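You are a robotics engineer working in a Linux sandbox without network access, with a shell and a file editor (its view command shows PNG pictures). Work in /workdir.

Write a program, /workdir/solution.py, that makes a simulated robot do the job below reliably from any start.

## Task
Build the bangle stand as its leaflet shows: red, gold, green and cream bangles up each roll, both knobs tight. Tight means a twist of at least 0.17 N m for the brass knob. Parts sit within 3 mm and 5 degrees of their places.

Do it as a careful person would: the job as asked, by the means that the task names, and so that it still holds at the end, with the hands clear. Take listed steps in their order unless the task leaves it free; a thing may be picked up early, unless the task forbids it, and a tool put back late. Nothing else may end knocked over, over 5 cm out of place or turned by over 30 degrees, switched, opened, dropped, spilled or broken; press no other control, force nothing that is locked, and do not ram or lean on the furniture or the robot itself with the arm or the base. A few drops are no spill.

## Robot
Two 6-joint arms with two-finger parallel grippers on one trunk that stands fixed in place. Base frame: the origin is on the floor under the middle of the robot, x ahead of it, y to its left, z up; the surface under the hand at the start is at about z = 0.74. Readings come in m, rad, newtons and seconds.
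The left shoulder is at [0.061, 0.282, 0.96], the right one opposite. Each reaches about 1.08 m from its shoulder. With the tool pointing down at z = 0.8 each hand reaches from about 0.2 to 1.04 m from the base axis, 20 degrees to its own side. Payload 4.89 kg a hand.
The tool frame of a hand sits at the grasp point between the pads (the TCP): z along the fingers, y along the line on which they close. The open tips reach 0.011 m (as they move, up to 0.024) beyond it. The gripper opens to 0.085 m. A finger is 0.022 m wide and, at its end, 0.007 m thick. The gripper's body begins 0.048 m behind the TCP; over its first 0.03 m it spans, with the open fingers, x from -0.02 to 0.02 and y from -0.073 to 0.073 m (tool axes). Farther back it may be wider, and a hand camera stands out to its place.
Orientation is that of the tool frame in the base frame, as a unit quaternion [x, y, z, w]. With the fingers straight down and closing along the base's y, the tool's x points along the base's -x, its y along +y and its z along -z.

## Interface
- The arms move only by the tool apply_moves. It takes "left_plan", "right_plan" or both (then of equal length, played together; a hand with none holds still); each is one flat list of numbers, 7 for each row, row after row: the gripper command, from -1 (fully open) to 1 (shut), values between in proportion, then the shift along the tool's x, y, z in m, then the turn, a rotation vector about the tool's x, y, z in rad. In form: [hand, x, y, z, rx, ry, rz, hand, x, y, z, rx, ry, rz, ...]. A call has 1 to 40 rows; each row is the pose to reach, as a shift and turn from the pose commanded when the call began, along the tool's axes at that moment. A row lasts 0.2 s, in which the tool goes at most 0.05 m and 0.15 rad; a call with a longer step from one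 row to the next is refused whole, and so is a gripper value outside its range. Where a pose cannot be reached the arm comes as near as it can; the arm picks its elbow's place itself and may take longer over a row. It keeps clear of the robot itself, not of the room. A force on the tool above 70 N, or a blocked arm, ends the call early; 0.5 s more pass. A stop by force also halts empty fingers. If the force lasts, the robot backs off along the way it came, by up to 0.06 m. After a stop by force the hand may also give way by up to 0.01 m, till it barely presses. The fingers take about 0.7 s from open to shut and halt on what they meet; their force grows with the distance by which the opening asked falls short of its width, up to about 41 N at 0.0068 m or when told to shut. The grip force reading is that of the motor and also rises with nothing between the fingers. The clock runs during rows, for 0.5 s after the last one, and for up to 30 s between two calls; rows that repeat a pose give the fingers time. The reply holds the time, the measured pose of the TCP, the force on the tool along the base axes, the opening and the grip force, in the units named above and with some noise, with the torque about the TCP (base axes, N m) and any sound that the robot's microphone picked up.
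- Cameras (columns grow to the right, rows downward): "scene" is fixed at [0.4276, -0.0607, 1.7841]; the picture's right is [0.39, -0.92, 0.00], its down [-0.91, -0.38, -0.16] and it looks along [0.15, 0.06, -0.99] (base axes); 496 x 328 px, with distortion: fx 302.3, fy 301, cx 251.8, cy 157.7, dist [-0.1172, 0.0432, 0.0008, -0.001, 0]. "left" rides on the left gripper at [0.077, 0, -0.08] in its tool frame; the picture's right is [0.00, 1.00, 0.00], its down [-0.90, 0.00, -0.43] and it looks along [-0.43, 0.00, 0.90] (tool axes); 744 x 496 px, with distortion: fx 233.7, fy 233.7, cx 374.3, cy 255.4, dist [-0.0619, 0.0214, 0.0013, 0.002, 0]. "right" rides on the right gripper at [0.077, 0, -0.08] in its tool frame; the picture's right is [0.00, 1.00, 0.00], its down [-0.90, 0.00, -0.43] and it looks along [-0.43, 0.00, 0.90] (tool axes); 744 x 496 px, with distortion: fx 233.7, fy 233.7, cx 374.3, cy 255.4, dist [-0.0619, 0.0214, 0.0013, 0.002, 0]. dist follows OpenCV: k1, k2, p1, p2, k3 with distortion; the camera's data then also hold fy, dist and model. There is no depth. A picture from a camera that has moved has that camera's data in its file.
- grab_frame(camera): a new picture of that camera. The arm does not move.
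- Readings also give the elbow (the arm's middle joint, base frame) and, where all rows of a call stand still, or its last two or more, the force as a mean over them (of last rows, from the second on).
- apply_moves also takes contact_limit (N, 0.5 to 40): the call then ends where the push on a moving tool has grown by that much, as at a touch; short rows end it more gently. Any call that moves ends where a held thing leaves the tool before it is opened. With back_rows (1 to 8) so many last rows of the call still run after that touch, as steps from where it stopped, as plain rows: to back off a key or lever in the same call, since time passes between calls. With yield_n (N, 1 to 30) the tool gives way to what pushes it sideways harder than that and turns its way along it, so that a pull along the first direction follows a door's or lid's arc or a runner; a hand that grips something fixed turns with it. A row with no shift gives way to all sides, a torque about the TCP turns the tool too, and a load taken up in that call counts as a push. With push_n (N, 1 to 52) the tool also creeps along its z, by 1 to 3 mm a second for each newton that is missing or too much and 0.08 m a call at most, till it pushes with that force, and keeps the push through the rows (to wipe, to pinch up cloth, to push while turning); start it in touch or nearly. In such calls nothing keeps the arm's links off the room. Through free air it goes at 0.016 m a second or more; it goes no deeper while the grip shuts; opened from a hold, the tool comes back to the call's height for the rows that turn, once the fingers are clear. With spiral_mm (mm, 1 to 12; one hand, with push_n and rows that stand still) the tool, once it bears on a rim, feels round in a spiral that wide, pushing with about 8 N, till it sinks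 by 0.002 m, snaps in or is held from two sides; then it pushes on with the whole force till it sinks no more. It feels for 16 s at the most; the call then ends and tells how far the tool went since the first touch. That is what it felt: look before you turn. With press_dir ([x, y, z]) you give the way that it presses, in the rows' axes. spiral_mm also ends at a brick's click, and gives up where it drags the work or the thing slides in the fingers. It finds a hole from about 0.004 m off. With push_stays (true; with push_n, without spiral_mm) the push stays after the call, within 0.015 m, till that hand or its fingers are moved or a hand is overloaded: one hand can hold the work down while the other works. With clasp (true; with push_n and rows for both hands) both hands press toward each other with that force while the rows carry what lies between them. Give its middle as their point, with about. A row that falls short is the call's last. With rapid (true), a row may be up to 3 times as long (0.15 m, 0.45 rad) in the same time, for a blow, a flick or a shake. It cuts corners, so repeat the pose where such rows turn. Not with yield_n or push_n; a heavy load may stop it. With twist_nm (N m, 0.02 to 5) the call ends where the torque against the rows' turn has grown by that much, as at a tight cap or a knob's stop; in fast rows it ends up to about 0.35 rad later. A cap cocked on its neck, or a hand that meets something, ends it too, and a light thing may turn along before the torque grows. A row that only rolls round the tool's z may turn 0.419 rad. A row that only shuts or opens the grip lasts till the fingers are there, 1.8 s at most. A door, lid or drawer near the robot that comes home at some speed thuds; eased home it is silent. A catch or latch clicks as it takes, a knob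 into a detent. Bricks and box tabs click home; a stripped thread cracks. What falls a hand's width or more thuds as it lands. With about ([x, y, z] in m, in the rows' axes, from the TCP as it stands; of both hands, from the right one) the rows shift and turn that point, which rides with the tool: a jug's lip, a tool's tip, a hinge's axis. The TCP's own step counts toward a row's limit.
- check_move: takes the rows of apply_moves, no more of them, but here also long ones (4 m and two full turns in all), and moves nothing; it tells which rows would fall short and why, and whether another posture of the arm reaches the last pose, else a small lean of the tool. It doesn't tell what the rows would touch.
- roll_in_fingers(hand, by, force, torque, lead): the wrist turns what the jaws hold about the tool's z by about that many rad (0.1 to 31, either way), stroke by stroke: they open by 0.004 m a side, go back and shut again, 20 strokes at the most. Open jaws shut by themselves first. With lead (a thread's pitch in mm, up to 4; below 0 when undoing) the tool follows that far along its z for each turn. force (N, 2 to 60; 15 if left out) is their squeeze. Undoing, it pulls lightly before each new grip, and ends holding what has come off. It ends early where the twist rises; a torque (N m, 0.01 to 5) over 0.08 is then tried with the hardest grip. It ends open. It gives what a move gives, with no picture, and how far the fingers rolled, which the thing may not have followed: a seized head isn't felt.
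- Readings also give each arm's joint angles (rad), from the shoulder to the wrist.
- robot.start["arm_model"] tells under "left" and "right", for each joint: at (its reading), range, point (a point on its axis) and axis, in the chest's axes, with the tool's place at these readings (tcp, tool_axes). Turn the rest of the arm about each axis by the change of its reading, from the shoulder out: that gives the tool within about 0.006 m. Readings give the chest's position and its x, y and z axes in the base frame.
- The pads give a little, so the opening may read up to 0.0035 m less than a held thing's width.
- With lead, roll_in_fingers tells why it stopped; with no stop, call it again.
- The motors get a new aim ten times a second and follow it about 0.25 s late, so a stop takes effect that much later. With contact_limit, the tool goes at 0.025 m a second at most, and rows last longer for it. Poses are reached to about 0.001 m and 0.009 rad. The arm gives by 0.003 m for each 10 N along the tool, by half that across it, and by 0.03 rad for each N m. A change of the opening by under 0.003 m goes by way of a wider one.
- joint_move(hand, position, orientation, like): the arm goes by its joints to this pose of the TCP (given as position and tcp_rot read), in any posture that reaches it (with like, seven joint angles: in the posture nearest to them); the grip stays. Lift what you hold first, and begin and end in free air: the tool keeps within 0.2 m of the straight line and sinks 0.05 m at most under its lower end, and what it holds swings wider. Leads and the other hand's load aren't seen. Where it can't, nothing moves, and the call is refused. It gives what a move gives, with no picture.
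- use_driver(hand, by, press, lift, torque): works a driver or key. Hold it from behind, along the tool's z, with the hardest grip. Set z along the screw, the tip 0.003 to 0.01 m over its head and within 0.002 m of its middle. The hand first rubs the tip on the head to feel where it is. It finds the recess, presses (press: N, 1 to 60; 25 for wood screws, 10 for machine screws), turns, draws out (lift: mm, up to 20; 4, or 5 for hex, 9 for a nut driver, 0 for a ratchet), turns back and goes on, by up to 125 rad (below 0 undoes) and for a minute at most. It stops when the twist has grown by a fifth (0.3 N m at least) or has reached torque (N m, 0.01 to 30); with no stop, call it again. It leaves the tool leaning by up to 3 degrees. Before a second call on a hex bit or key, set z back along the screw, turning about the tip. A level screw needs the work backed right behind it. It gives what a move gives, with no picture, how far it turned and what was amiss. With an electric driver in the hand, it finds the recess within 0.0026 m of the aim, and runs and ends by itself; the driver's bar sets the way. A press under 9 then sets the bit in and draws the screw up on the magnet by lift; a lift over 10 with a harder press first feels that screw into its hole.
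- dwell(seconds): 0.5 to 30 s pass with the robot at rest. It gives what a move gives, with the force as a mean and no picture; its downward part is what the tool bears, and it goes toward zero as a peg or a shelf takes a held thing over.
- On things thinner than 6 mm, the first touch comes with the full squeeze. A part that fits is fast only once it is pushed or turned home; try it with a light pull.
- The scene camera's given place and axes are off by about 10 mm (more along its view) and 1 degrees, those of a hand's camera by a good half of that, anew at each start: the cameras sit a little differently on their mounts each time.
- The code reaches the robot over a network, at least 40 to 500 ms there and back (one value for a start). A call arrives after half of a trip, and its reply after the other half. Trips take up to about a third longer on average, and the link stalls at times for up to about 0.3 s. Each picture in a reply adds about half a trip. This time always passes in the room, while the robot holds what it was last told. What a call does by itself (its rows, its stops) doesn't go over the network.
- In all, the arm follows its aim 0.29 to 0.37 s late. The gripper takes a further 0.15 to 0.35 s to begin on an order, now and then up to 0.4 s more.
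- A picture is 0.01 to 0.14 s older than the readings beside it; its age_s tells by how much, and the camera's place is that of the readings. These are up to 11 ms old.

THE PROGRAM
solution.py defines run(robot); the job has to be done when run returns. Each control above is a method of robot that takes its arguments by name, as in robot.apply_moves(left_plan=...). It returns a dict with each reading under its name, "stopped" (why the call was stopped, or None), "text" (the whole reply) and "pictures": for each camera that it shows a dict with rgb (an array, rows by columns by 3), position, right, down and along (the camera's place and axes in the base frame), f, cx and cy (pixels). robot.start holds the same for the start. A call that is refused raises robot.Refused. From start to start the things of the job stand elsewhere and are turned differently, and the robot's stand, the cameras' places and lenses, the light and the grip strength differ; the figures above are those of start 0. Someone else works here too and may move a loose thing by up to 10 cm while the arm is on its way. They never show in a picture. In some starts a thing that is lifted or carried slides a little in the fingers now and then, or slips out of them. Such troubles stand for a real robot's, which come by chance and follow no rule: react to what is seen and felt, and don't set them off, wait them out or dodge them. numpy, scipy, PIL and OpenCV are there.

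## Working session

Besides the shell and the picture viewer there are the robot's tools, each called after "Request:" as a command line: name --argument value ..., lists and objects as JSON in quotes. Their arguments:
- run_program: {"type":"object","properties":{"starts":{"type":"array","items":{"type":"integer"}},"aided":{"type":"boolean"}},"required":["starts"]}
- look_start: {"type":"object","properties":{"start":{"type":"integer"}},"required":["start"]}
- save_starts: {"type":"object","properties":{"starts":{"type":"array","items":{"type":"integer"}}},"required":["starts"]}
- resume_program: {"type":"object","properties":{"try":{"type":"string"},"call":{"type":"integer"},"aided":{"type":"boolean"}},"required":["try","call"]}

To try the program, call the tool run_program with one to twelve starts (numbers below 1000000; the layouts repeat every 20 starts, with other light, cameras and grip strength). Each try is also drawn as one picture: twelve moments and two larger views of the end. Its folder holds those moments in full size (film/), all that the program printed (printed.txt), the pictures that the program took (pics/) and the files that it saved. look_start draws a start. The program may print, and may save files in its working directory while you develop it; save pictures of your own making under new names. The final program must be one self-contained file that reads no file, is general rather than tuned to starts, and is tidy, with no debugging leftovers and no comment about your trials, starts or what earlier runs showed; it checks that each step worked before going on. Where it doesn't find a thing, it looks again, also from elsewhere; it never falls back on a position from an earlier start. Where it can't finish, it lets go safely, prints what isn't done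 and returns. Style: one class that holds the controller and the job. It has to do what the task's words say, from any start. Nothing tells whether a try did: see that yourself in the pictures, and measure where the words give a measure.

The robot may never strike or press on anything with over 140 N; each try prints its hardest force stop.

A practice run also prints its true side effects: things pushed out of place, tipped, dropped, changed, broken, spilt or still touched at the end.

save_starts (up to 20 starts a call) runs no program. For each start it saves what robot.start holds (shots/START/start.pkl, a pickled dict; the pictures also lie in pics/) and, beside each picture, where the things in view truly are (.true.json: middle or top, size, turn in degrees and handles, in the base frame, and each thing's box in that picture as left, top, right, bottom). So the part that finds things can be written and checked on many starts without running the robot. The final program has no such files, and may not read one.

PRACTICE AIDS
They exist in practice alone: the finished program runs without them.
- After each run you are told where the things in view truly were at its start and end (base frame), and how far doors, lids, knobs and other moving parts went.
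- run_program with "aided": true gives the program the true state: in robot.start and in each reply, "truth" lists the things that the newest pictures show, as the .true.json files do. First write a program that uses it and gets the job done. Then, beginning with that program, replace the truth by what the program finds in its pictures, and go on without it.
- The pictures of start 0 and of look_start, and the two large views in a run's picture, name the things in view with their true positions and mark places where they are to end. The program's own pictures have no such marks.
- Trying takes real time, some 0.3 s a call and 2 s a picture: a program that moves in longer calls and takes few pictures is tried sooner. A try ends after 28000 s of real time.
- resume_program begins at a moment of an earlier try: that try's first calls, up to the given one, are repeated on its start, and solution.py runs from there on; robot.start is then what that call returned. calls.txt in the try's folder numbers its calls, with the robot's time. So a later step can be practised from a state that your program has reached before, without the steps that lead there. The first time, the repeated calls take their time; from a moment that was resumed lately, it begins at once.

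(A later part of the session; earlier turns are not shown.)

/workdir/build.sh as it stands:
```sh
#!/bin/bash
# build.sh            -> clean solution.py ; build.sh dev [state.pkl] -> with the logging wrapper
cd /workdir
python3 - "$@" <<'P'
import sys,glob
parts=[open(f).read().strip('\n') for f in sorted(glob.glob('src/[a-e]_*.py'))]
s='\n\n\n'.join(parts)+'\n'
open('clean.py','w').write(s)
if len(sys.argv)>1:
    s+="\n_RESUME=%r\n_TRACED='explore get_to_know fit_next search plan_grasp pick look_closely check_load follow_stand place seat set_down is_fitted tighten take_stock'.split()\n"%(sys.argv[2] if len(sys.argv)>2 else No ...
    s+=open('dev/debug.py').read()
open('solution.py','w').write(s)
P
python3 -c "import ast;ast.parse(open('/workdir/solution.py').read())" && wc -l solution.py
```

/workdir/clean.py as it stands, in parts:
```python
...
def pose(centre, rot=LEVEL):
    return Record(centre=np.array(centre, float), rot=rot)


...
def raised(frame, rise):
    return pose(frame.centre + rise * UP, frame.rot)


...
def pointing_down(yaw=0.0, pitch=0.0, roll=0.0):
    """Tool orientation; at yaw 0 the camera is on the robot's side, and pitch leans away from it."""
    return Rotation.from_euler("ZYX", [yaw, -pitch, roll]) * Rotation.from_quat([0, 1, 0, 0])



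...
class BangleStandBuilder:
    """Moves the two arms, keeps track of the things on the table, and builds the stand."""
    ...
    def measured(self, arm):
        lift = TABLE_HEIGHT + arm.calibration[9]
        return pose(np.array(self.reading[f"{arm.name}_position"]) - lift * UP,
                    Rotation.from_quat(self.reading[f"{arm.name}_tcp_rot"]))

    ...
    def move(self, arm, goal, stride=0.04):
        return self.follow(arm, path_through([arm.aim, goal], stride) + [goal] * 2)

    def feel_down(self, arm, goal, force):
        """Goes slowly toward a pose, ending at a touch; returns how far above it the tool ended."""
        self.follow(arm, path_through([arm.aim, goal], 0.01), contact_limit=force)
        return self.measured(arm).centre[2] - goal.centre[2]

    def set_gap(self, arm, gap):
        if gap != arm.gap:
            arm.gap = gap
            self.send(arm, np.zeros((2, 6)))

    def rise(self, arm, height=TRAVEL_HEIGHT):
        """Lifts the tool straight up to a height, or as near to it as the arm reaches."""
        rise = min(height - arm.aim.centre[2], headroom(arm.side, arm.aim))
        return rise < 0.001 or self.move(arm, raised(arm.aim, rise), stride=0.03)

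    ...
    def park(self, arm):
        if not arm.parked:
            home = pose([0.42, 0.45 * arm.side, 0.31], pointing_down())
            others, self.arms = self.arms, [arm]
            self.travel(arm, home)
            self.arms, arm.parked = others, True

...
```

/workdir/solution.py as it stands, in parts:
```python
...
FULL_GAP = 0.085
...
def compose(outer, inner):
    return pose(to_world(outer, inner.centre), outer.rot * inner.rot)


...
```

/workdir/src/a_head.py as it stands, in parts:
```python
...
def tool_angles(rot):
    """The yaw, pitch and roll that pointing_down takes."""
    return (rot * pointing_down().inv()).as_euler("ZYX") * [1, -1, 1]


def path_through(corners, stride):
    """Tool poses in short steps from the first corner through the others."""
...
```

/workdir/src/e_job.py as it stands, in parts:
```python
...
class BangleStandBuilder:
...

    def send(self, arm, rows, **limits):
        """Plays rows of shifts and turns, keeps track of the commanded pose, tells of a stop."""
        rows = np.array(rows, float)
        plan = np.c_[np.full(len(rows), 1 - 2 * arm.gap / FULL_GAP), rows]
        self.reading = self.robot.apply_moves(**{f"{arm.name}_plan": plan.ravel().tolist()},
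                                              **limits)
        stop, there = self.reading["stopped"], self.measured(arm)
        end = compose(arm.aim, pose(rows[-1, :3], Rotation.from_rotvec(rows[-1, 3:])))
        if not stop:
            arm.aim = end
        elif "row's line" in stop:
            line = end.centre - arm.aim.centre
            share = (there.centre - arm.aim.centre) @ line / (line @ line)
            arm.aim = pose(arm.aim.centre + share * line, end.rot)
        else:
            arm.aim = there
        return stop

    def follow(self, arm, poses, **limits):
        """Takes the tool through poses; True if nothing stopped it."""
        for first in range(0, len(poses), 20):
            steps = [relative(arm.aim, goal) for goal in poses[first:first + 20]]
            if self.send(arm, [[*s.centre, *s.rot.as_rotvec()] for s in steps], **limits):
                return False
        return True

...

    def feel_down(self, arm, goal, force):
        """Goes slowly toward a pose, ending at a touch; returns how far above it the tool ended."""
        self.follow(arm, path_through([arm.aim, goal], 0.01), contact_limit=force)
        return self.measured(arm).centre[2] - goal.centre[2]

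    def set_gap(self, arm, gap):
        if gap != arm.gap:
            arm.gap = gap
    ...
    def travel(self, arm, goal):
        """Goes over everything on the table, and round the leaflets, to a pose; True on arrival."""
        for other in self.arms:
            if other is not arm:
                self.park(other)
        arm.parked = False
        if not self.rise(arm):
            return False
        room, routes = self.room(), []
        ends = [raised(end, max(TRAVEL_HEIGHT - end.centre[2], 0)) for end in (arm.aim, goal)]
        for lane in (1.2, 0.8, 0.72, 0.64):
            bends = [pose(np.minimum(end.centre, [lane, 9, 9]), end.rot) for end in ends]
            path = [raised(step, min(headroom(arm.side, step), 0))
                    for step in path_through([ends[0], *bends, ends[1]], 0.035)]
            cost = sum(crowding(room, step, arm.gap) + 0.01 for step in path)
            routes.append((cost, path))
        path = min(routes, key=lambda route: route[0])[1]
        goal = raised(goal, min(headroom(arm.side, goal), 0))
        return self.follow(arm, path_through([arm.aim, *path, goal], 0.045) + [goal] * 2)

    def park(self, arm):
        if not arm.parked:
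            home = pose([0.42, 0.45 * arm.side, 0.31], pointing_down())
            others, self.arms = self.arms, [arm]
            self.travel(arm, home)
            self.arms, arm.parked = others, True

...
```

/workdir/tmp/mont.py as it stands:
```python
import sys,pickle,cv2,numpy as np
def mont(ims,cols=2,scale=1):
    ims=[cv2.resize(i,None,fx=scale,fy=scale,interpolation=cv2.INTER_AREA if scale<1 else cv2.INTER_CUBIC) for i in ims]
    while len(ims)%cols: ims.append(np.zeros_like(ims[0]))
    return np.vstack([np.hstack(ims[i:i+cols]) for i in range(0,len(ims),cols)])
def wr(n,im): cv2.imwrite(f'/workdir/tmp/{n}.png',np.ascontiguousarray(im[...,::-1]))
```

```bash
cd /workdir && cat tmp/data.py | head -30; python3 - <<'P'
import pickle,numpy as np
exec(open('src/a_head.py').read())
for r in ('013_start0','013_start8'):
    S=pickle.load(open(f'runs/{r}/shots.pkl','rb'))
    for h in ('left','right'):
        print(r,h)
        for i,s in enumerate(S[:60]):
            if s['hand']==h: print(i,s['call'],s['tag'][:22].ljust(22),(s['tool'].centre*1e3).round(1),(tool_angles(s['tool'].rot)*1e3).round(1))
    break
P
```

```text
import sys,time; sys.path.insert(0,'/workdir/tmp')
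from mont import *
exec(open('/workdir/src/a_head.py').read()+open('/workdir/src/b_vision.py').read()+(open('/workdir/src/c_parts.py').read() if __import__('os').path.exists('/workdir/src/c_parts.py') else ''))
np.set_printoptions(suppress=True,linewidth=200)
def shots_of(L,h):
    Ls=[l for l in L if l['hand']==h]
    Rp=[Rotation.from_matrix(np.array([l['pic']['right'],l['pic']['down'],l['pic']['along']]).T)*CAMERA_TURN.inv() for l in Ls]
    tp=np.array([np.array(l['pic']['position'])-R.apply(CAMERA_PLACE) for l,R in zip(Ls,Rp)])
    dR=Rotation.from_rotvec(np.median([(Rotation.from_quat(l['last'][h+'_tcp_rot'])*b.inv()).as_rotvec() for l,b in zip(Ls,Rp)],0))
    dt=np.median(np.array([l['last'][h+'_position'] for l in Ls])-tp,0)
    out=[];ref=None
    for l,R,t in zip(Ls,Rp,tp):
        p=l['pic']; tone=log_tone(p['rgb']); tt=table_tone(tone,ref)
        if ref is None: ref=tt
        out.append(Record(rgb=p['rgb'],tone=tone-tt,tt=tt,gap=l['last'][h+'_finger_gap'],tool=pose(t+dt-TABLE_HEIGHT*UP,dR*R),lens=np.array([p['f'],p['fy'],p['cx']-0.5,p['cy']-0.5,*p['dist'][:4]]),tag=l['tag'],truth=l['truth']))
    return out
def draw(v,shape,fr,im=None,sc=4,half=60):
    c=project(v,fr.centre); x0,y0=(c-half).astype(int)
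    if im is None:
        im=cv2.warpAffine(v.rgb,np.float32([[sc,0,(0.5-x0)*sc-0.5],[0,sc,(0.5-y0)*sc-0.5]]),(2*half*sc,2*half*sc),flags=cv2.INTER_CUBIC)
        im=(255*(im/255.)**0.75).astype(np.uint8)
    P,n,w,s=outline(v,shape,fr)
    for p in project(v,to_world(fr,P)): cv2.circle(im,tuple(np.round((p-[x0,y0]+0.5)*sc-0.5).astype(int)),1,(0,255,255),-1)
    return im
013_start0 left
0 3 get_to_know/explore/bu [498.1 199.8 299.7] [ 0. -0. -0.]
1 5 get_to_know/explore/bu [817.3 269.6 299.1] [ 0. -0.  0.]
2 7 get_to_know/explore/bu [687.1  59.4 300.4] [-0.2 -0.1  0.3]
3 9 get_to_know/explore/bu [691.9  38.9 189.8] [-1.2223e+03  3.0000e-01  3.9000e+00]
4 11 get_to_know/explore/bu [703.1  89.4 208. ] [  0.6   2.  437.7]
5 13 get_to_know/explore/bu [703.5  54.8 165.3] [ 2.1  1.8 -0.3]
6 15 get_to_know/explore/bu [659.9  55.4 185.2] [ 3.000e-01  4.335e+02 -8.000e-01]
7 17 get_to_know/explore/bu [703.4  21.2 207.9] [   1.1    1.2 -438.1]
8 19 get_to_know/explore/bu [692.3  71.5 189.8] [ 1.2182e+03 -3.4000e+00  3.0000e-01]
18 44 pick/fit_next/_fit_nex [539.3 263.8 213.6] [474.    2.   -2.2]
19 47 look_closely/pick/fit_ [539.9 263.9 103.1] [473.8   2.4  -2.2]
20 51 look_closely/pick/fit_ [538.9 263.7  61.7] [474.    2.5  -2.4]
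21 54 place/fit_next/_fit_ne [677.4 107.9 200.6] [ 2.7  7.2 -4. ]
22 59 is_fitted/fit_next/_fi [676.2 107.4 200.9] [ 3.   6.8 -3.3]
28 86 pick/fit_next/_fit_nex [429.3 208.7 215.3] [ 2.4 -0.1 -2.3]
29 89 look_closely/pick/fit_ [429.4 208.4  56.1] [ 2.2 -0.1 -2. ]
30 93 look_closely/pick/fit_ [428.5 208.2  23.6] [ 2.4 -0.2 -2.1]
31 96 place/fit_next/_fit_ne [678.1 106.8 163.8] [ 2.  -0.2 -1.8]
32 101 is_fitted/fit_next/_fi [677.  107.2 163.4] [ 2.4  0.1 -2. ]
48 164 pick/fit_next/_fit_nex [679.5 282.8 215. ] [ 2.2 -0.6 -1.8]
49 167 look_closely/pick/fit_ [679.6 282.1  55.3] [ 2.   0.1 -2. ]
50 171 look_closely/pick/fit_ [678.6 281.8  23.8] [ 2.2 -0.5 -2.4]
51 174 place/fit_next/_fit_ne [676.9 107.7 165.2] [-232.8    0.7   -0.3]
52 179 is_fitted/fit_next/_fi [677.9 107.1 164. ] [-233.2   -0.8   -5.8]
013_start0 right
9 23 get_to_know/explore/bu [ 497.8 -200.   300.1] [ 0. -0.  0.]
10 25 get_to_know/explore/bu [ 817.1 -270.8  299.7] [-0.1  0.  -0.1]
11 27 get_to_know/explore/bu [678.2  44.5 300.4] [ 0.  -0.3 -0. ]
12 29 get_to_know/explore/bu [685.4  62.9 189.9] [ 1.2245e+03 -3.1000e+00 -2.0000e-01]
13 31 get_to_know/explore/bu [695.9  80.6 207.3] [  1.2  -2.  434.6]
14 33 get_to_know/explore/bu [696.5  46.2 165.5] [ 1.9  2.9 -0.1]
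15 35 get_to_know/explore/bu [652.3  46.  185. ] [  2.6 439.   -1.3]
16 37 get_to_know/explore/bu [696.2  12.8 207.4] [  -2.9    3.6 -433.5]
17 39 get_to_know/explore/bu [684.8  31.  189.3] [-1.2189e+03  1.2000e+00  2.8000e+00]
23 64 pick/fit_next/_fit_nex [ 812.5 -155.6  214.3] [ 2.6 -2.1  2.2]
24 67 look_closely/pick/fit_ [ 813.3 -155.1  102.2] [ 2.4 -1.7  2.2]
25 71 look_closely/pick/fit_ [ 813.4 -154.9   62.2] [ 2.5 -1.9  3.1]
26 74 place/fit_next/_fit_ne [680.    5.7 201.6] [ 2.5 -1.6  2.6]
27 81 is_fitted/fit_next/_fi [682.9   4.3 200.8] [ 2.1 -9.9 -3.4]
33 106 pick/fit_next/_fit_nex [ 711.8 -154.7  215.5] [ 2.5 -8.5 -8.4]
34 109 look_closely/pick/fit_ [ 710.7 -157.3   55.7] [ 2.7 -8.4 -8.4]
35 113 look_closely/pick/fit_ [ 710.7 -157.1   23.4] [ 2.7 -8.3 -8.6]
36 116 place/fit_next/_fit_ne [685.6   4.6 161.8] [  1.8 -15.9 -16. ]
37 121 is_fitted/fit_next/_fi [684.8   4.4 161.8] [  2.1 -16.  -15.8]
38 125 pick/fit_next/_fit_nex [790.4 -50.  213.1] [238.1 -12.2  -5.3]
39 128 look_closely/pick/fit_ [790.3 -50.3  54.6] [238.1 -11.8  -5.6]
40 132 look_closely/pick/fit_ [790.4 -50.4  21.9] [238.1 -11.9  -5.2]
41 135 place/fit_next/_fit_ne [684.4   3.8 160.7] [  4.7 -21.3 -12.1]
42 140 is_fitted/fit_next/_fi [684.4   4.5 160.9] [  4.7 -21.5 -12.3]
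43 144 pick/fit_next/_fit_nex [ 774.5 -298.2  215.5] [  5.7 -14.5  -6.1]
44 147 look_closely/pick/fit_ [ 773.5 -299.    56.1] [  5.7 -14.6  -6.3]
45 151 look_closely/pick/fit_ [ 773.  -299.8   24.3] [ 5.7 -6.4 -2.7]
46 154 place/fit_next/_fit_ne [676.6 107.8 161.9] [  4.6 -13.5  -8.4]
47 159 is_fitted/fit_next/_fi [675.9 109.1 162.3] [  4.8 -13.6  -8.4]
53 184 pick/fit_next/_fit_nex [ 563.3 -261.9  216.9] [ 5.1 -6.8 -5.6]
54 187 look_closely/pick/fit_ [ 561.6 -264.1   57.4] [ 5.  -6.5 -5.4]
55 192 pick/fit_next/_fit_nex [ 562.2 -263.3  217.1] [ 4.7 -6.5 -5.8]
56 195 look_closely/pick/fit_ [ 561.4 -263.8   58.1] [ 4.8 -6.8 -6. ]
57 200 pick/fit_next/_fit_nex [ 562.  -262.7  217.6] [ 4.7 -6.6 -5.8]
58 203 look_closely/pick/fit_ [ 561.7 -263.9   57. ] [ 5.  -6.4 -5.6]
59 208 pick/fit_next/_fit_nex [ 562.2 -261.5  217.5] [ 5.  -6.5 -5.8]
```

```bash
cd /workdir && ./build.sh && cat clean.py > solution.py && cat >> solution.py <<'P'

import pickle
def run(robot):
    b = BangleStandBuilder(robot)
    vars(b).update(pickle.load(open('/workdir/runs/013_start0/state_0039.pkl','rb')))
    L,R=b.arms
    def rep(tag,arm=R):
        m=b.measured(arm)
        print(tag.ljust(14),(arm.aim.centre*1e3).round(0),'dp',((m.centre-arm.aim.centre)*1e3).round(1),'dr',((m.rot*arm.aim.rot.inv()).as_rotvec()*1e3).round(1))
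    def probe(tag,arm=R):
        home=arm.aim
        b.move(arm,pose(home.centre+[-0.2,0.25*arm.side,0],home.rot),0.02); rep(tag+' out',arm)
        b.move(arm,home,0.02); rep(tag+' back',arm)
    rep('resume')
    b.rise(R); rep('rise')
    probe('p1')
    b.set_gap(L,0.0643); rep('leftgap')
    probe('p2')
    b.park(R); rep('park')
    b.move(R,pose([0.8,-0.15,0.215],R.aim.rot)); rep('far')
    b.move(R,pose([0.42,-0.45,0.31],R.aim.rot)); rep('home')
    b.move(R,pose([0.6,-0.3,0.215],pointing_down(0.01,0.005,0))); rep('tiny turn')
    probe('p3')
    b.move(R,pose([0.6,-0.3,0.215],pointing_down(0.01,0.03,0))); rep('small turn')
    probe('p4')
P
```

```text
1249 solution.py
```

Request:
resume_program --try "013_start0" --call 39

```text
start 0: the program ran to its end; ended at 121 s after 15 calls; force stops 0; side effects: none; picture: runs/017_start0/film.png
truly, at the start (base frame, m): granite base middle [0.681, 0.056, 0.802], turned -85.0 degrees; bangle middle [0.429, 0.21, 0.747], turned -108.0 degrees; bangle middle [0.712, -0.156, 0.747], turned 144.0 degrees; bangle middle [0.774, -0.299, 0.747], turned 118.0 degrees; bangle middle [0.792, -0.05, 0.747], turned 94.0 degrees; bangle middle [0.679, 0.283, 0.747], turned 172.0 degrees; bangle middle [0.562, -0.263, 0.747], turned 33.0 degrees; bangle middle [0.552, 0.131, 0.747], turned -78.0 degrees; bangle middle [0.8, 0.14, 0.747], turned -110.0 degrees; flocked roll middle [0.539, 0.264, 0.779], turned 170.0 degrees; flocked roll middle [0.816, -0.157, 0.779], turned 10.0 degrees; carrying bar middle [0.533, -0.031, 0.746], turned -110.0 degrees; brass knob middle [0.783, 0.304, 0.751], turned 158.0 degrees; brass knob middle [0.561, -0.15, 0.751], turned 160.0 degrees; leg clamp middle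 [0.62, -0.405, 0.744], turned 0.0 degrees; clamp screw middle [0.67, -0.405, 0.754], turned 90.0 degrees
truly, at the end (base frame, m): granite base middle [0.681, 0.056, 0.802], turned -85.0 degrees; bangle middle [0.429, 0.21, 0.747], turned -108.0 degrees; bangle middle [0.712, -0.156, 0.747], turned 144.0 degrees; bangle middle [0.774, -0.299, 0.747], turned 118.0 degrees; bangle middle [0.792, -0.05, 0.747], turned 94.0 degrees; bangle middle [0.679, 0.283, 0.747], turned 172.0 degrees; bangle middle [0.562, -0.263, 0.747], turned 33.0 degrees; bangle middle [0.552, 0.131, 0.747], turned -78.0 degrees; bangle middle [0.8, 0.14, 0.747], turned -110.0 degrees; flocked roll middle [0.539, 0.264, 0.779], turned 170.0 degrees; flocked roll middle [0.816, -0.157, 0.779], turned 10.0 degrees; carrying bar middle [0.533, -0.031, 0.746], turned -110.0 degrees; brass knob middle [0.783, 0.304, 0.751], turned 158.0 degrees; brass knob middle [0.561, -0.15, 0.751], turned 160.0 degrees; clamp screw middle [0.67, -0.405, 0.754], turned 90.0 degrees; leg clamp middle [0.62, -0.405, 0.744], turned 0.0 degrees
resume         [685.  31. 190.] dp [-0.3  0.5 -0.7] dr [-1.1 -1.6  3.6]
rise           [685.  31. 215.] dp [-0.8 -0.4  0.1] dr [-1.1 -1.6  3.6]
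p1 out         [ 485. -219.  215.] dp [-1.5  0.6 -0.3] dr [-1.1 -1.6  3.6]
p1 back        [685.  31. 215.] dp [-1.4  0.3 -0.7] dr [-1.1 -1.6  3.6]
leftgap        [685.  31. 215.] dp [-1.4  0.2 -0.6] dr [-1.1 -1.6  3.6]
p2 out         [ 485. -219.  215.] dp [-0.6  0.7 -0.9] dr [-1.1 -1.6  3.6]
p2 back        [685.  31. 215.] dp [-0.6  0.3 -0.7] dr [-1.1 -1.6  3.6]
park           [ 420. -450.  310.] dp [0.1 1.  1. ] dr [2. 4. 4.]
far            [ 800. -150.  215.] dp [-1.   0.   0.5] dr [2. 4. 4.]
home           [ 420. -450.  310.] dp [-1.3 -1.  -0.1] dr [2. 4. 2.]
tiny turn      [ 600. -300.  215.] dp [-0.2  0.7  0. ] dr [ 4. -1.  0.]
p3 out         [ 400. -550.  215.] dp [-0.1  0.3 -0.2] dr [ 4. -1.  0.]
p3 back        [ 600. -300.  215.] dp [-0.3  0.2  0. ] dr [ 4. -1.  0.]
small turn     [ 600. -300.  215.] dp [-0.5  0.2  0. ] dr [1.8 6.  0. ]
p4 out         [ 400. -550.  215.] dp [0.3 0.2 0.2] dr [-4.1 -2.  -0.1]
p4 back        [ 600. -300.  215.] dp [0.2 0.4 0.3] dr [-4.1 -2.  -0.1]
```

```bash
cd /workdir && cat clean.py > solution.py && cat >> solution.py <<'P'

import pickle
def run(robot):
    b = BangleStandBuilder(robot)
    vars(b).update(pickle.load(open('/workdir/runs/013_start0/state_0039.pkl','rb')))
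    L,R=b.arms
    f=lambda v:'('+' '.join('%4.1f'%x for x in v*1e3)+')'
    def err(goal,arm=R): return b.measured(arm).centre-goal.centre
    def rerr(goal,arm=R): return (b.measured(arm).rot*goal.rot.inv()).as_rotvec()
    b.rise(R)
    rng=np.random.default_rng(0)
    for i in range(9):
        g=pose([rng.uniform(.5,.75),rng.uniform(-.3,.0),0.3],pointing_down(rng.uniform(-1,1)*(i%2)))
        b.move(R,g); out=[f(err(g)),f(rerr(g))]
        for k in range(2):
            b.move(R,pose(R.aim.centre-err(g),g.rot)); out.append(f(err(g)))
        out.append('|')
        for d in (0.015,0.07):
            g=raised(g,-d); b.feel_down(R,raised(R.aim,-d),8); b.move(R,R.aim); out.append(f(err(g)))
        out.append(f(rerr(g)))
        print(*out)
    # does a stop of the left hand re-base the right one?
    b.park(R); home=R.aim
    for i in range(5):
        b.move(R,pose(home.centre,pointing_down(0.6,0.2))); b.move(R,home)
        s=f(err(home))+f(rerr(home))
        b.move(L,pose([0.42,0.45,0.04],pointing_down())); b.feel_down(L,raised(L.aim,-0.04),3)
        if i==0: print(b.reading['text'])
        b.move(L,pose([0.42,0.45,0.04],pointing_down()))
        g=pose([0.8,-0.1,0.25],home.rot); b.move(R,g,0.02)
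        print('R',s,'after',f(err(g)),f(rerr(g)),'L',f(err(L.aim,L)),f(rerr(L.aim,L)))
P
```

```text
(no output)
```

Request:
resume_program --try "013_start0" --call 39

```text
start 0: the program ran to its end; ended at 273 s after 100 calls; force stops 0; side effects: none; picture: runs/018_start0/film.png
truly, at the start (base frame, m): granite base middle [0.681, 0.056, 0.802], turned -85.0 degrees; bangle middle [0.429, 0.21, 0.747], turned -108.0 degrees; bangle middle [0.712, -0.156, 0.747], turned 144.0 degrees; bangle middle [0.774, -0.299, 0.747], turned 118.0 degrees; bangle middle [0.792, -0.05, 0.747], turned 94.0 degrees; bangle middle [0.679, 0.283, 0.747], turned 172.0 degrees; bangle middle [0.562, -0.263, 0.747], turned 33.0 degrees; bangle middle [0.552, 0.131, 0.747], turned -78.0 degrees; bangle middle [0.8, 0.14, 0.747], turned -110.0 degrees; flocked roll middle [0.539, 0.264, 0.779], turned 170.0 degrees; flocked roll middle [0.816, -0.157, 0.779], turned 10.0 degrees; carrying bar middle [0.533, -0.031, 0.746], turned -110.0 degrees; brass knob middle [0.783, 0.304, 0.751], turned 158.0 degrees; brass knob middle [0.561, -0.15, 0.751], turned 160.0 degrees; leg clamp middle [0.62, -0.405, 0.744], turned 0.0 degrees; clamp screw middle [0.67, -0.405, 0.754], turned 90.0 degrees
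truly, at the end (base frame, m): granite base middle [0.681, 0.056, 0.802], turned -85.0 degrees; bangle middle [0.429, 0.21, 0.747], turned -108.0 degrees; bangle middle [0.712, -0.156, 0.747], turned 144.0 degrees; bangle middle [0.774, -0.299, 0.747], turned 118.0 degrees; bangle middle [0.792, -0.05, 0.747], turned 94.0 degrees; bangle middle [0.679, 0.283, 0.747], turned 172.0 degrees; bangle middle [0.562, -0.263, 0.747], turned 33.0 degrees; bangle middle [0.552, 0.131, 0.747], turned -78.0 degrees; bangle middle [0.8, 0.14, 0.747], turned -110.0 degrees; flocked roll middle [0.539, 0.264, 0.779], turned 170.0 degrees; flocked roll middle [0.816, -0.157, 0.779], turned 10.0 degrees; carrying bar middle [0.533, -0.031, 0.746], turned -110.0 degrees; brass knob middle [0.783, 0.304, 0.751], turned 158.0 degrees; brass knob middle [0.561, -0.15, 0.751], turned 160.0 degrees; duster middle [0.633, 0.484, 0.746], its own corners [[0.551, 0.399, 0.744], [0.711, 0.405, 0.741], [0.699, 0.563, 0.743], [0.545, 0.558, 0.741]], 80% lying open; bangle leaflet middle [0.973, 0.012, 0.873], turned -91.0 degrees
.2) ( 0.0  0.0  0.0)
(-0.0  0.9  0.5) (-2.6  1.0  1.6) ( 0.4  0.0 -0.5) (-0.5 -0.6  0.6) | (-0.6 -0.4  0.2) (-0.4 -1.6  0.1) (-2.6  1.0  1.6)
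(-0.4  0.9 -0.3) ( 2.0  0.0 -2.0) (-0.1  0.1 -0.1) ( 0.1 -1.0  0.0) | ( 0.2 -0.9  0.4) (-0.2 -1.0  0.1) ( 2.0  0.0  0.0)
(-0.5  0.0  0.0) ( 0.0  0.0  0.1) (-0.5  0.0  0.2) ( 0.9 -0.5  0.2) | ( 0.9 -0.5  0.2) ( 1.1 -0.2  0.0) ( 0.0  0.0  0.1)
(-0.7 -0.2 -0.4) ( 4.0  0.0 -2.0) ( 0.3  0.6 -0.3) (-0.4 -0.9  0.5) | (-0.2 -0.9  0.5) ( 0.0 -0.8  0.6) ( 4.0  0.0 -2.0)
( 0.4 -0.4  0.6) (-0.2  4.0  1.1) ( 0.2  0.4  0.7) (-0.6  0.0 -0.5) | (-0.6 -0.6 -1.0) (-0.4  0.0 -1.6) (-0.2  4.0  1.1)
(-0.0  0.1  0.0) ( 0.0  4.0 -2.0) (-0.0  0.3 -0.1) (-0.0  0.3 -0.1) | ( 0.3 -0.8 -0.1) (-0.1 -0.6 -0.3) ( 0.0  4.0 -2.0)
( 0.3  0.4  0.2) ( 2.0  0.3 -1.2) ( 0.4  0.3  0.1) (-0.8  0.0 -0.3) | (-0.5 -0.2 -0.3) (-0.9 -0.4  0.1) ( 2.0  0.3 -1.2)
(-0.7 -0.4  0.3) ( 0.0 -4.0  0.0) ( 0.2 -0.1  0.3) ( 0.1 -0.0 -0.8) | ( 0.1  0.1 -0.9) ( 0.1  0.9 -0.5) ( 0.0 -4.0  0.0)
clock: 192.8
left_position: [0.42, 0.4505, 0.7507]
left_tcp_rot: [-0.001, 1.0, 0.0, -0.001]
left_ft_force: [0.2, 0.6, 0.0]
left_ft_torque: [0.04, -0.03, 0.0]
left_finger_gap: 0.0852
left_gripper_force: 0.2
left_joint angles: [-0.464, 0.286, 0.0, 2.555, 2.841, 1.571, -0.463]
left_elbow: [0.1712, 0.4686, 1.369]
right_position: [0.4202, -0.4501, 1.0499]
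right_tcp_rot: [0.0, 1.0, -0.001, 0.002]
right_ft_force: [0.0, 0.1, -0.2]
right_ft_torque: [0.0, -0.01, -0.03]
right_finger_gap: 0.0853
right_gripper_force: 0.0
right_joint angles: [-0.463, -0.367, 0.0, 2.103, 1.742, 1.571, -0.463]
right_elbow: [-0.0731, -0.3435, 1.3546]
left joints allow a turn about the tool's z of: [2.443, -3.491]
chest position: [-0.0003, 0.0003, 0.9603]
chest axes: [[1.0, 0.0, 0.0], [0.0, 1.0, 0.0], [0.0, 0.0, 1.0]]
stopped in row 4 (left hand): the force on the tool changed by as much as was asked; the commanded pose now lies on the row's line, as far along as the tool got
R ( 0.2 -0.1  0.0)(-4.0 -4.0 -2.0) after ( 0.1  0.0  0.3) (-2.0 -4.0  0.0) L ( 0.1 -0.3  0.1) (-2.0  2.0  2.0)
R (-0.4 -0.2  0.2)(-6.0 -6.0  2.0) after (-1.2 -0.3  0.5) (-6.0 -6.0  2.0) L ( 0.7  0.4 -0.3) (-2.0  2.0  2.0)
R (-0.5 -0.0  0.1)(-8.0 -4.0  0.0) after ( 0.1 -0.9 -1.5) (-8.0 -4.0  0.0) L (-0.7 -0.5 -0.5) (-2.0  2.0  2.0)
R (-0.5 -0.5  0.4)(-4.0 -4.0  4.0) after (-2.4  1.5  0.1) (-4.0 -4.0  4.0) L ( 0.1  0.2 -0.7) (-2.0  2.0  2.0)
R (-0.8 -0.8  0.6)(-4.0 -6.0  6.0) after (-2.3  1.1  2.2) (-4.0 -6.0  6.0) L ( 0.0 -1.1 -0.8) (-2.0  2.0  2.0)
```

```bash
cd /workdir && python3 - <<'P'
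import re
s=open('src/e_job.py').read()
old=s[s.index('    def send(self'):s.index('    def follow(self')]
new='''    def send(self, arm, rows, **limits):
        """Plays rows of shifts and turns, keeps track of the commanded poses, tells of a stop."""
        rows = np.array(rows, float)
        plan = np.c_[np.full(len(rows), 1 - 2 * arm.gap / FULL_GAP), rows]
        self.reading = self.robot.apply_moves(**{f"{arm.name}_plan": plan.ravel().tolist()},
                                              **limits)
        stop, start = self.reading["stopped"], arm.aim.centre
        arm.aim = compose(arm.aim, pose(rows[-1, :3], Rotation.from_rotvec(rows[-1, 3:])))
        line = arm.aim.centre - start
        for each in self.arms:
            there = self.measured(each)
            if stop or np.linalg.norm(there.centre - each.aim.centre) > 0.003:
                each.aim = there
        if stop and "row's line" in stop:
            arm.aim.centre = start + line * ((arm.aim.centre - start) @ line) / (line @ line)
        return stop

'''
s=s.replace(old,new)
open('src/e_job.py','w').write(s)
P
./build.sh; cat >> solution.py <<'P'

import pickle
def run(robot):
    b = BangleStandBuilder(robot)
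    vars(b).update(pickle.load(open('/workdir/runs/013_start0/state_0039.pkl','rb')))
    L,R=b.arms
    f=lambda v:'('+' '.join('%4.1f'%x for x in v*1e3)+')'
    def err(goal,arm=R): return b.measured(arm).centre-goal.centre
    def rerr(goal,arm=R): return (b.measured(arm).rot*goal.rot.inv()).as_rotvec()
    b.rise(R)
    b.park(R); home=R.aim
    for i in range(8):
        b.move(R,pose(home.centre,pointing_down(0.6,0.2))); b.move(R,home)
        s=f(err(home))+f(rerr(home))
        b.move(L,pose([0.42,0.45,0.24],pointing_down(0.6,0.2)))
        b.move(L,pose([0.42,0.45,0.04],pointing_down())); b.feel_down(L,raised(L.aim,-0.04),3)
        b.move(L,pose([0.42,0.45,0.24],pointing_down()))
        g=pose([0.8,-0.2,0.25],home.rot); b.move(R,g,0.02)
        gl=pose([0.8,0.15,0.25],home.rot); b.move(L,gl,0.02)
        print('R',s,'after',f(err(g)),f(rerr(g)),'L',f(err(gl,L)),f(rerr(gl,L)))
P
```

```text
1248 solution.py
```

Request:
resume_program --try "013_start0" --call 39

```text
start 0: the program ran to its end; ended at 311 s after 82 calls; force stops 0; side effects: none; picture: runs/019_start0/film.png
truly, at the start (base frame, m): granite base middle [0.681, 0.056, 0.802], turned -85.0 degrees; bangle middle [0.429, 0.21, 0.747], turned -108.0 degrees; bangle middle [0.712, -0.156, 0.747], turned 144.0 degrees; bangle middle [0.774, -0.299, 0.747], turned 118.0 degrees; bangle middle [0.792, -0.05, 0.747], turned 94.0 degrees; bangle middle [0.679, 0.283, 0.747], turned 172.0 degrees; bangle middle [0.562, -0.263, 0.747], turned 33.0 degrees; bangle middle [0.552, 0.131, 0.747], turned -78.0 degrees; bangle middle [0.8, 0.14, 0.747], turned -110.0 degrees; flocked roll middle [0.539, 0.264, 0.779], turned 170.0 degrees; flocked roll middle [0.816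, -0.157, 0.779], turned 10.0 degrees; carrying bar middle [0.533, -0.031, 0.746], turned -110.0 degrees; brass knob middle [0.783, 0.304, 0.751], turned 158.0 degrees; brass knob middle [0.561, -0.15, 0.751], turned 160.0 degrees; leg clamp middle [0.62, -0.405, 0.744], turned 0.0 degrees; clamp screw middle [0.67, -0.405, 0.754], turned 90.0 degrees
truly, at the end (base frame, m): granite base middle [0.681, 0.056, 0.802], turned -85.0 degrees; bangle middle [0.429, 0.21, 0.747], turned -108.0 degrees; bangle middle [0.712, -0.156, 0.747], turned 144.0 degrees; bangle middle [0.774, -0.299, 0.747], turned 118.0 degrees; bangle middle [0.792, -0.05, 0.747], turned 94.0 degrees; bangle middle [0.679, 0.283, 0.747], turned 172.0 degrees; bangle middle [0.562, -0.263, 0.747], turned 33.0 degrees; bangle middle [0.552, 0.131, 0.747], turned -78.0 degrees; bangle middle [0.8, 0.14, 0.747], turned -110.0 degrees; flocked roll middle [0.539, 0.264, 0.779], turned 170.0 degrees; flocked roll middle [0.816, -0.157, 0.779], turned 10.0 degrees; carrying bar middle [0.533, -0.031, 0.746], turned -110.0 degrees; brass knob middle [0.783, 0.304, 0.751], turned 158.0 degrees; brass knob middle [0.561, -0.15, 0.751], turned 160.0 degrees; bangle leaflet middle [0.973, 0.012, 0.873], turned -91.0 degrees; clamp screw middle [0.67, -0.405, 0.754], turned 90.0 degrees
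R (-0.3  0.5 -0.3)( 2.0 -2.0 -0.0) after (-0.2  0.3 -0.4) ( 2.0 -2.0 -0.0) L ( 0.0 -1.0  0.3) (-2.0 -0.0  2.0)
R (-0.1  0.3  0.3)(-2.0  2.0 -2.0) after (-0.2  0.8 -0.1) (-2.0 -0.0 -2.0) L (-0.7 -0.5  0.1) (-0.0  2.0 -2.0)
R ( 0.2  0.1  0.5)(-2.0 -2.0 -0.0) after ( 0.2  0.5 -0.4) (-2.0 -2.0 -0.0) L (-1.2 -2.4 -0.1) ( 0.0 -0.0 -6.0)
R ( 0.2  0.4  0.4)(-4.0  2.0  2.0) after ( 0.1 -0.7  0.9) (-4.0  2.0  2.0) L ( 0.4 -0.8 -1.6) (-2.0 -2.0 -4.0)
R (-0.2 -0.3  0.1)(-2.0 -2.0 -2.0) after ( 0.0  1.0 -0.4) (-2.0 -4.0 -2.0) L (-1.3 -2.6 -1.1) (-4.0 -0.0 -6.0)
R ( 0.1 -0.1 -0.1)(-4.0  4.0  2.0) after (-0.1  0.1  0.8) (-2.0 -2.0  2.0) L (-2.1 -0.3 -0.9) ( 4.0  2.0 -4.0)
R (-0.1  0.0  0.5)(-2.0 -4.0 -0.0) after (-0.2  0.3 -0.7) ( 0.0 -4.0 -0.0) L (-1.4  0.1 -1.1) ( 4.0  0.0 -0.0)
R (-0.3  0.3 -0.3)( 2.0  0.0  4.0) after (-0.3 -0.7 -0.2) ( 2.0  0.0  4.0) L ( 0.2  0.9 -1.0) ( 2.0 -4.0 -2.0)
```

```bash
cd /workdir && python3 - <<'P'
import re
s=open('src/e_job.py').read()
old=s[s.index('    def send(self'):s.index('    def follow(self')]
new='''    def send(self, arm, rows, **limits):
        """Plays rows of shifts and turns, keeps track of the commanded poses, tells of a stop."""
        rows = np.array(rows, float)
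        plan = np.c_[np.full(len(rows), 1 - 2 * arm.gap / FULL_GAP), rows]
        self.reading = self.robot.apply_moves(**{f"{arm.name}_plan": plan.ravel().tolist()},
                                              **limits)
        stop, start = self.reading["stopped"], arm.aim.centre
        arm.aim = end = compose(arm.aim, pose(rows[-1, :3], Rotation.from_rotvec(rows[-1, 3:])))
        for each in self.arms:
            there = self.measured(each)
            if stop or np.linalg.norm(there.centre - each.aim.centre) > 0.003:
                each.aim = there
        if stop and "row's line" in stop:
            line = end.centre - start
            arm.aim = pose(start + line * ((arm.aim.centre - start) @ line) / (line @ line), end.rot)
        return stop

'''
s=s.replace(old,new)
open('src/e_job.py','w').write(s)
P
sed -n '/^import pickle/,$p' solution.py > tmp/exp.py; ./build.sh; cat tmp/exp.py >> solution.py
```

```text
1248 solution.py
```

Request:
resume_program --try "013_start0" --call 39

```text
start 0: the program ran to its end; ended at 311 s after 82 calls; force stops 0; side effects: none; picture: runs/020_start0/film.png
truly, at the start (base frame, m): granite base middle [0.681, 0.056, 0.802], turned -85.0 degrees; bangle middle [0.429, 0.21, 0.747], turned -108.0 degrees; bangle middle [0.712, -0.156, 0.747], turned 144.0 degrees; bangle middle [0.774, -0.299, 0.747], turned 118.0 degrees; bangle middle [0.792, -0.05, 0.747], turned 94.0 degrees; bangle middle [0.679, 0.283, 0.747], turned 172.0 degrees; bangle middle [0.562, -0.263, 0.747], turned 33.0 degrees; bangle middle [0.552, 0.131, 0.747], turned -78.0 degrees; bangle middle [0.8, 0.14, 0.747], turned -110.0 degrees; flocked roll middle [0.539, 0.264, 0.779], turned 170.0 degrees; flocked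 roll middle [0.816, -0.157, 0.779], turned 10.0 degrees; carrying bar middle [0.533, -0.031, 0.746], turned -110.0 degrees; brass knob middle [0.783, 0.304, 0.751], turned 158.0 degrees; brass knob middle [0.561, -0.15, 0.751], turned 160.0 degrees; leg clamp middle [0.62, -0.405, 0.744], turned 0.0 degrees; clamp screw middle [0.67, -0.405, 0.754], turned 90.0 degrees
truly, at the end (base frame, m): granite base middle [0.681, 0.056, 0.802], turned -85.0 degrees; bangle middle [0.429, 0.21, 0.747], turned -108.0 degrees; bangle middle [0.712, -0.156, 0.747], turned 144.0 degrees; bangle middle [0.774, -0.299, 0.747], turned 118.0 degrees; bangle middle [0.792, -0.05, 0.747], turned 94.0 degrees; bangle middle [0.679, 0.283, 0.747], turned 172.0 degrees; bangle middle [0.562, -0.263, 0.747], turned 33.0 degrees; bangle middle [0.552, 0.131, 0.747], turned -78.0 degrees; bangle middle [0.8, 0.14, 0.747], turned -110.0 degrees; flocked roll middle [0.539, 0.264, 0.779], turned 170.0 degrees; flocked roll middle [0.816, -0.157, 0.779], turned 10.0 degrees; carrying bar middle [0.533, -0.031, 0.746], turned -110.0 degrees; brass knob middle [0.783, 0.304, 0.751], turned 158.0 degrees; brass knob middle [0.561, -0.15, 0.751], turned 160.0 degrees; bangle leaflet middle [0.973, 0.012, 0.873], turned -91.0 degrees; clamp screw middle [0.67, -0.405, 0.754], turned 90.0 degrees
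R (-0.3  0.5 -0.3)( 2.0 -2.0 -0.0) after (-0.2  0.4 -0.4) ( 2.0 -2.0 -0.0) L ( 0.9 -0.1  0.2) (-2.0 -0.0  2.0)
R ( 0.5  0.1  0.7)(-2.0  2.0 -2.0) after (-0.8  0.8 -0.4) (-2.0 -0.0 -2.0) L (-0.2 -0.4 -0.9) (-2.0 -0.0  2.0)
R (-0.5  0.1  0.5)(-2.0  4.0 -0.0) after ( 0.1 -0.6  0.0) (-2.0 -2.0 -0.0) L ( 0.1 -0.2 -0.1) (-2.0 -0.0 -0.0)
R (-0.5 -0.3  0.0)( 0.0 -2.0 -0.0) after ( 0.0 -0.5  0.6) ( 0.0 -2.0 -0.0) L (-0.1 -0.8 -0.3) (-2.0  4.0  4.0)
R ( 0.1  0.3  0.2)( 2.0 -4.0  2.0) after ( 0.0  0.2 -1.0) ( 0.0  0.0  2.0) L ( 0.6 -1.2 -0.6) (-2.0 -2.0 -2.0)
R ( 0.3  0.1 -0.4)(-4.0  2.0  2.0) after ( 0.0 -0.1  0.5) (-4.0  2.0  2.0) L (-0.5  0.0 -1.1) ( 0.0 -2.0  2.0)
R (-0.2  0.1  0.2)( 2.0  0.0 -2.0) after ( 0.3 -0.2  0.2) ( 2.0  0.0 -0.0) L ( 0.5  0.2 -1.2) ( 0.0  0.0  2.0)
R (-0.3  0.0  0.4)(-4.0 -4.0 -2.0) after (-0.3 -0.3 -0.7) ( 4.0  2.0 -2.0) L ( 0.3 -0.8  0.0) ( 0.0 -4.0  2.0)
```

```bash
cd /workdir && python3 - <<'P'
s=open('src/e_job.py').read()
def swap(a,b,new):
    global s
    i=s.index('    def '+a+'('); j=s.index('    def '+b+'(')
    s=s[:i]+new+s[j:]
swap('send','follow','''    def send(self, arm, rows, **limits):
        """Plays rows of shifts and turns and keeps track of the commanded poses; True if cut short.

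        A stop resets both hands' commanded poses to the measured ones, but a hand that was
        feeling its way keeps its orientation and its line.
        """
        rows = np.array(rows, float)
        plan = np.c_[np.full(len(rows), 1 - 2 * arm.gap / FULL_GAP), rows]
        self.reading = self.robot.apply_moves(**{f"{arm.name}_plan": plan.ravel().tolist()},
                                              **limits)
        stop, start = self.reading["stopped"] or "", arm.aim.centre
        out_of_reach = "out of reach" in self.reading["text"]
        arm.aim = end = compose(arm.aim, pose(rows[-1, :3], Rotation.from_rotvec(rows[-1, 3:])))
        for each in self.arms:
            there = self.measured(each)
            strayed = np.linalg.norm(there.centre - each.aim.centre) > 0.003
            if stop or strayed or each is arm and (out_of_reach or "push_n" in limits):
                each.aim = there
        if "row's line" in stop:
            line = end.centre - start
            arm.aim = pose(start + line * ((arm.aim.centre - start) @ line) / (line @ line), end.rot)
        return bool(stop) or out_of_reach

''')
swap('feel_down','set_gap','''    def feel_down(self, arm, goal, force):
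        """Goes slowly toward a pose, ending at a touch; returns how far above it that was."""
        if self.follow(arm, path_through([arm.aim, goal], 0.01), contact_limit=force):
            return 0.0
        return arm.aim.centre[2] - goal.centre[2]

''')
s=s.replace('''        """Goes over everything on the table, and round the leaflets, to a pose; True on arrival."""
        for other in self.arms:
            if other is not arm:
                self.park(other)
        arm.parked = False
        if not self.rise(arm):''','''        """Clears the other hand away and takes this one to a pose; True on arrival."""
        for other in self.arms:
            if other is not arm:
                self.park(other)
        arm.parked = False
        return self.cross_over(arm, goal)

    def park(self, arm):
        if not arm.parked:
            arm.parked = self.cross_over(arm, pose([0.42, 0.45 * arm.side, 0.31], pointing_down()))

    def cross_over(self, arm, goal):
        """Goes over everything on the table, and round the leaflets, to a pose; True on arrival."""
        if not self.rise(arm):''')
i=s.index('    def park(self, arm):\n        if not arm.parked:\n            home'); j=s.index('    # ----',i)
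s=s[:i]+s[j:]
open('src/e_job.py','w').write(s)
P
./build.sh dev
```

```text
1364 solution.py
```

Request:
run_program --starts '[0,8,1,2]' --aided true

```text
start 0: the program ran to its end; ended at 695 s after 353 calls; force stops 0; side effects: none; picture: runs/021_start0/film.png
truly, at the start (base frame, m): granite base middle [0.681, 0.056, 0.802], turned -85.0 degrees; bangle middle [0.429, 0.21, 0.747], turned -108.0 degrees; bangle middle [0.712, -0.156, 0.747], turned 144.0 degrees; bangle middle [0.774, -0.299, 0.747], turned 118.0 degrees; bangle middle [0.792, -0.05, 0.747], turned 94.0 degrees; bangle middle [0.679, 0.283, 0.747], turned 172.0 degrees; bangle middle [0.562, -0.263, 0.747], turned 33.0 degrees; bangle middle [0.552, 0.131, 0.747], turned -78.0 degrees; bangle middle [0.8, 0.14, 0.747], turned -110.0 degrees; flocked roll middle [0.539, 0.264, 0.779], turned 170.0 degrees; flocked roll middle [0.816, -0.157, 0.779], turned 10.0 degrees; carrying bar middle [0.533, -0.031, 0.746], turned -110.0 degrees; brass knob middle [0.783, 0.304, 0.751], turned 158.0 degrees; brass knob middle [0.561, -0.15, 0.751], turned 160.0 degrees; leg clamp middle [0.62, -0.405, 0.744], turned 0.0 degrees; clamp screw middle [0.67, -0.405, 0.754], turned 90.0 degrees
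truly, at the end (base frame, m): granite base middle [0.682, 0.056, 0.802], turned -85.0 degrees; bangle middle [0.679, 0.108, 0.769], turned -107.0 degrees; bangle middle [0.687, 0.004, 0.769], turned 144.0 degrees; bangle middle [0.679, 0.108, 0.783], turned 118.0 degrees; bangle middle [0.687, 0.005, 0.783], turned 79.0 degrees; bangle middle [0.678, 0.108, 0.797], turned 131.0 degrees; bangle middle [0.687, 0.004, 0.797], turned 5.0 degrees; bangle middle [0.678, 0.108, 0.811], turned -78.0 degrees; bangle middle [0.686, 0.004, 0.811], turned -83.0 degrees; flocked roll middle [0.677, 0.108, 0.801], turned 128.0 degrees; flocked roll middle [0.686, 0.004, 0.801], turned 10.0 degrees; carrying bar middle [0.682, 0.057, 0.846], turned 95.0 degrees; brass knob middle [0.677, 0.108, 0.863], turned -128.0 degrees; brass knob middle [0.561, -0.15, 0.751], turned 160.0 degrees; desk board middle [0.46, -0.565, 0.755], turned -90.0 degrees; leg clamp middle [0.62, -0.457, 0.744], turned 0.0 degrees
Stopped: a knob did not become tight. Not done: knob, knob
cpu 33 clock 695.3 left 2

start 8: the program ran to its end; ended at 744 s after 364 calls; force stops 0; side effects: none; picture: runs/021_start8/film.png
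truly, at the start (base frame, m): granite base middle [0.645, -0.037, 0.802], turned 10.0 degrees; bangle middle [0.517, 0.247, 0.747], turned 88.0 degrees; bangle middle [0.631, -0.203, 0.747], turned 124.0 degrees; bangle middle [0.331, -0.217, 0.747], turned -28.0 degrees; bangle middle [0.757, 0.228, 0.747], turned -166.0 degrees; bangle middle [0.399, 0.197, 0.747], turned 163.0 degrees; bangle middle [0.609, -0.346, 0.747], turned 52.0 degrees; bangle middle [0.518, -0.24, 0.747], turned -30.0 degrees; bangle middle [0.633, 0.205, 0.747], turned -113.0 degrees; flocked roll middle [0.648, 0.086, 0.779], turned -19.0 degrees; flocked roll middle [0.758, -0.34, 0.779], turned -94.0 degrees; carrying bar middle [0.451, -0.064, 0.746], turned -127.0 degrees; brass knob middle [0.896, 0.223, 0.751], turned -160.0 degrees; brass knob middle [0.52, -0.323, 0.751], turned 167.0 degrees; clamp screw middle [0.57, -0.505, 0.754], turned 90.0 degrees; leg clamp middle [0.52, -0.505, 0.744], turned 0.0 degrees
truly, at the end (base frame, m): granite base middle [0.646, -0.038, 0.802], turned 9.0 degrees; bangle middle [0.596, -0.047, 0.769], turned 21.0 degrees; bangle middle [0.698, -0.03, 0.769], turned 98.0 degrees; bangle middle [0.594, -0.046, 0.783], turned -54.0 degrees; bangle middle [0.698, -0.028, 0.783], turned 178.0 degrees; bangle middle [0.698, -0.03, 0.797], turned 121.0 degrees; bangle middle [0.596, -0.046, 0.797], turned 78.0 degrees; bangle middle [0.595, -0.045, 0.811], turned -31.0 degrees; bangle middle [0.698, -0.028, 0.811], turned -114.0 degrees; flocked roll middle [0.697, -0.029, 0.801], turned -19.0 degrees; flocked roll middle [0.595, -0.046, 0.801], turned -40.0 degrees; carrying bar middle [0.646, -0.038, 0.846], turned -170.0 degrees; brass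 knob middle [0.697, -0.029, 0.863], turned -112.0 degrees; brass knob middle [0.52, -0.323, 0.751], turned 167.0 degrees; leg clamp middle [0.52, -0.505, 0.744], turned 0.0 degrees; clamp screw middle [0.57, -0.505, 0.754], turned 90.0 degrees
Stopped: a knob did not become tight. Not done: knob, knob
cpu 33 clock 743.9 left 2

start 1: the program ran to its end; ended at 795 s after 361 calls; force stops 0; side effects: none; picture: runs/021_start1/film.png
truly, at the start (base frame, m): granite base middle [0.629, -0.04, 0.802], turned -99.0 degrees; bangle middle [0.594, 0.231, 0.747], turned -93.0 degrees; bangle middle [0.46, -0.169, 0.747], turned -122.0 degrees; bangle middle [0.582, -0.256, 0.747], turned 35.0 degrees; bangle middle [0.613, 0.131, 0.747], turned 156.0 degrees; bangle middle [0.505, 0.186, 0.747], turned 62.0 degrees; bangle middle [0.754, -0.098, 0.747], turned 98.0 degrees; bangle middle [0.737, -0.28, 0.747], turned -20.0 degrees; bangle middle [0.883, 0.262, 0.747], turned 31.0 degrees; flocked roll middle [0.764, 0.12, 0.779], turned 92.0 degrees; flocked roll middle [0.775, -0.015, 0.779], turned -109.0 degrees; carrying bar middle [0.458, -0.021, 0.746], turned -38.0 degrees; brass knob middle [0.722, 0.207, 0.751], turned -29.0 degrees; brass knob middle [0.551, -0.412, 0.751], turned -25.0 degrees; duster middle [0.583, 0.384, 0.746], its own corners [[0.501, 0.299, 0.744], [0.661, 0.305, 0.741], [0.649, 0.463, 0.743], [0.495, 0.458, 0.741]], 80% lying open; rag tray middle [0.75, 0.38, 0.757], turned -90.0 degrees
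truly, at the end (base frame, m): granite base middle [0.63, -0.039, 0.802], turned -99.0 degrees; bangle middle [0.64, 0.013, 0.769], turned -148.0 degrees; bangle middle [0.621, -0.091, 0.769], turned -123.0 degrees; bangle middle [0.622, -0.091, 0.783], turned 34.0 degrees; bangle middle [0.64, 0.012, 0.783], turned 142.0 degrees; bangle middle [0.64, 0.012, 0.797], turned 22.0 degrees; bangle middle [0.621, -0.09, 0.797], turned -167.0 degrees; bangle middle [0.622, -0.089, 0.811], turned -21.0 degrees; bangle middle [0.641, 0.012, 0.811], turned -9.0 degrees; flocked roll middle [0.621, -0.09, 0.801], turned 100.0 degrees; flocked roll middle [0.638, 0.012, 0.801], turned -109.0 degrees; carrying bar middle [0.63, -0.039, 0.846], turned 81.0 degrees; brass knob middle [0.638, 0.012, 0.863], turned -143.0 degrees; brass knob middle [0.551, -0.412, 0.751], turned -25.0 degrees; leg clamp middle [0.57, -0.505, 0.744], turned 0.0 degrees; sleeved shaft middle [0.55, 0.569, 0.746], turned -88.0 degrees
Stopped: a knob did not become tight. Not done: knob, knob
cpu 34 clock 795.1 left 2

start 2: the program ran to its end; ended at 716 s after 370 calls; force stops 0; side effects: none; picture: runs/021_start2/film.png
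truly, at the start (base frame, m): granite base middle [0.535, -0.07, 0.802], turned 2.0 degrees; bangle middle [0.588, 0.172, 0.747], turned 79.0 degrees; bangle middle [0.75, -0.465, 0.747], turned -92.0 degrees; bangle middle [0.462, -0.36, 0.747], turned 93.0 degrees; bangle middle [0.319, 0.007, 0.747], turned 112.0 degrees; bangle middle [0.402, 0.189, 0.747], turned -8.0 degrees; bangle middle [0.592, -0.403, 0.747], turned 71.0 degrees; bangle middle [0.542, -0.209, 0.747], turned -173.0 degrees; bangle middle [0.578, 0.079, 0.747], turned -10.0 degrees; flocked roll middle [0.707, -0.115, 0.779], turned -95.0 degrees; flocked roll middle [0.628, -0.226, 0.779], turned -132.0 degrees; carrying bar middle [0.409, -0.219, 0.746], turned 91.0 degrees; brass knob middle [0.682, 0.192, 0.751], turned -158.0 degrees; brass knob middle [0.349, -0.265, 0.751], turned 106.0 degrees; duster middle [0.533, 0.334, 0.746], its own corners [[0.451, 0.249, 0.744], [0.611, 0.255, 0.741], [0.599, 0.413, 0.743], [0.445, 0.408, 0.741]], 80% lying open; bangle leaflet middle [0.872, -0.02, 0.873], turned -92.0 degrees
truly, at the end (base frame, m): granite base middle [0.535, -0.071, 0.802], turned 2.0 degrees; bangle middle [0.588, -0.07, 0.769], turned -15.0 degrees; bangle middle [0.483, -0.072, 0.769], turned -53.0 degrees; bangle middle [0.588, -0.069, 0.783], turned 35.0 degrees; bangle middle [0.485, -0.073, 0.783], turned 111.0 degrees; bangle middle [0.485, -0.072, 0.797], turned 6.0 degrees; bangle middle [0.588, -0.07, 0.797], turned 45.0 degrees; bangle middle [0.483, -0.073, 0.811], turned -174.0 degrees; bangle middle [0.588, -0.067, 0.811], turned -10.0 degrees; flocked roll middle [0.587, -0.069, 0.801], turned -109.0 degrees; flocked roll middle [0.484, -0.073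, 0.801], turned -132.0 degrees; carrying bar middle [0.535, -0.071, 0.846], turned -179.0 degrees; brass knob middle [0.587, -0.069, 0.863], turned 88.0 degrees; brass knob middle [0.349, -0.265, 0.751], turned 106.0 degrees; sleeved shaft middle [0.5, 0.519, 0.746], turned -88.0 degrees; leg clamp middle [0.52, -0.555, 0.744], turned 0.0 degrees
Stopped: a knob did not become tight. Not done: knob, knob
cpu 32 clock 716.0 left 2
```

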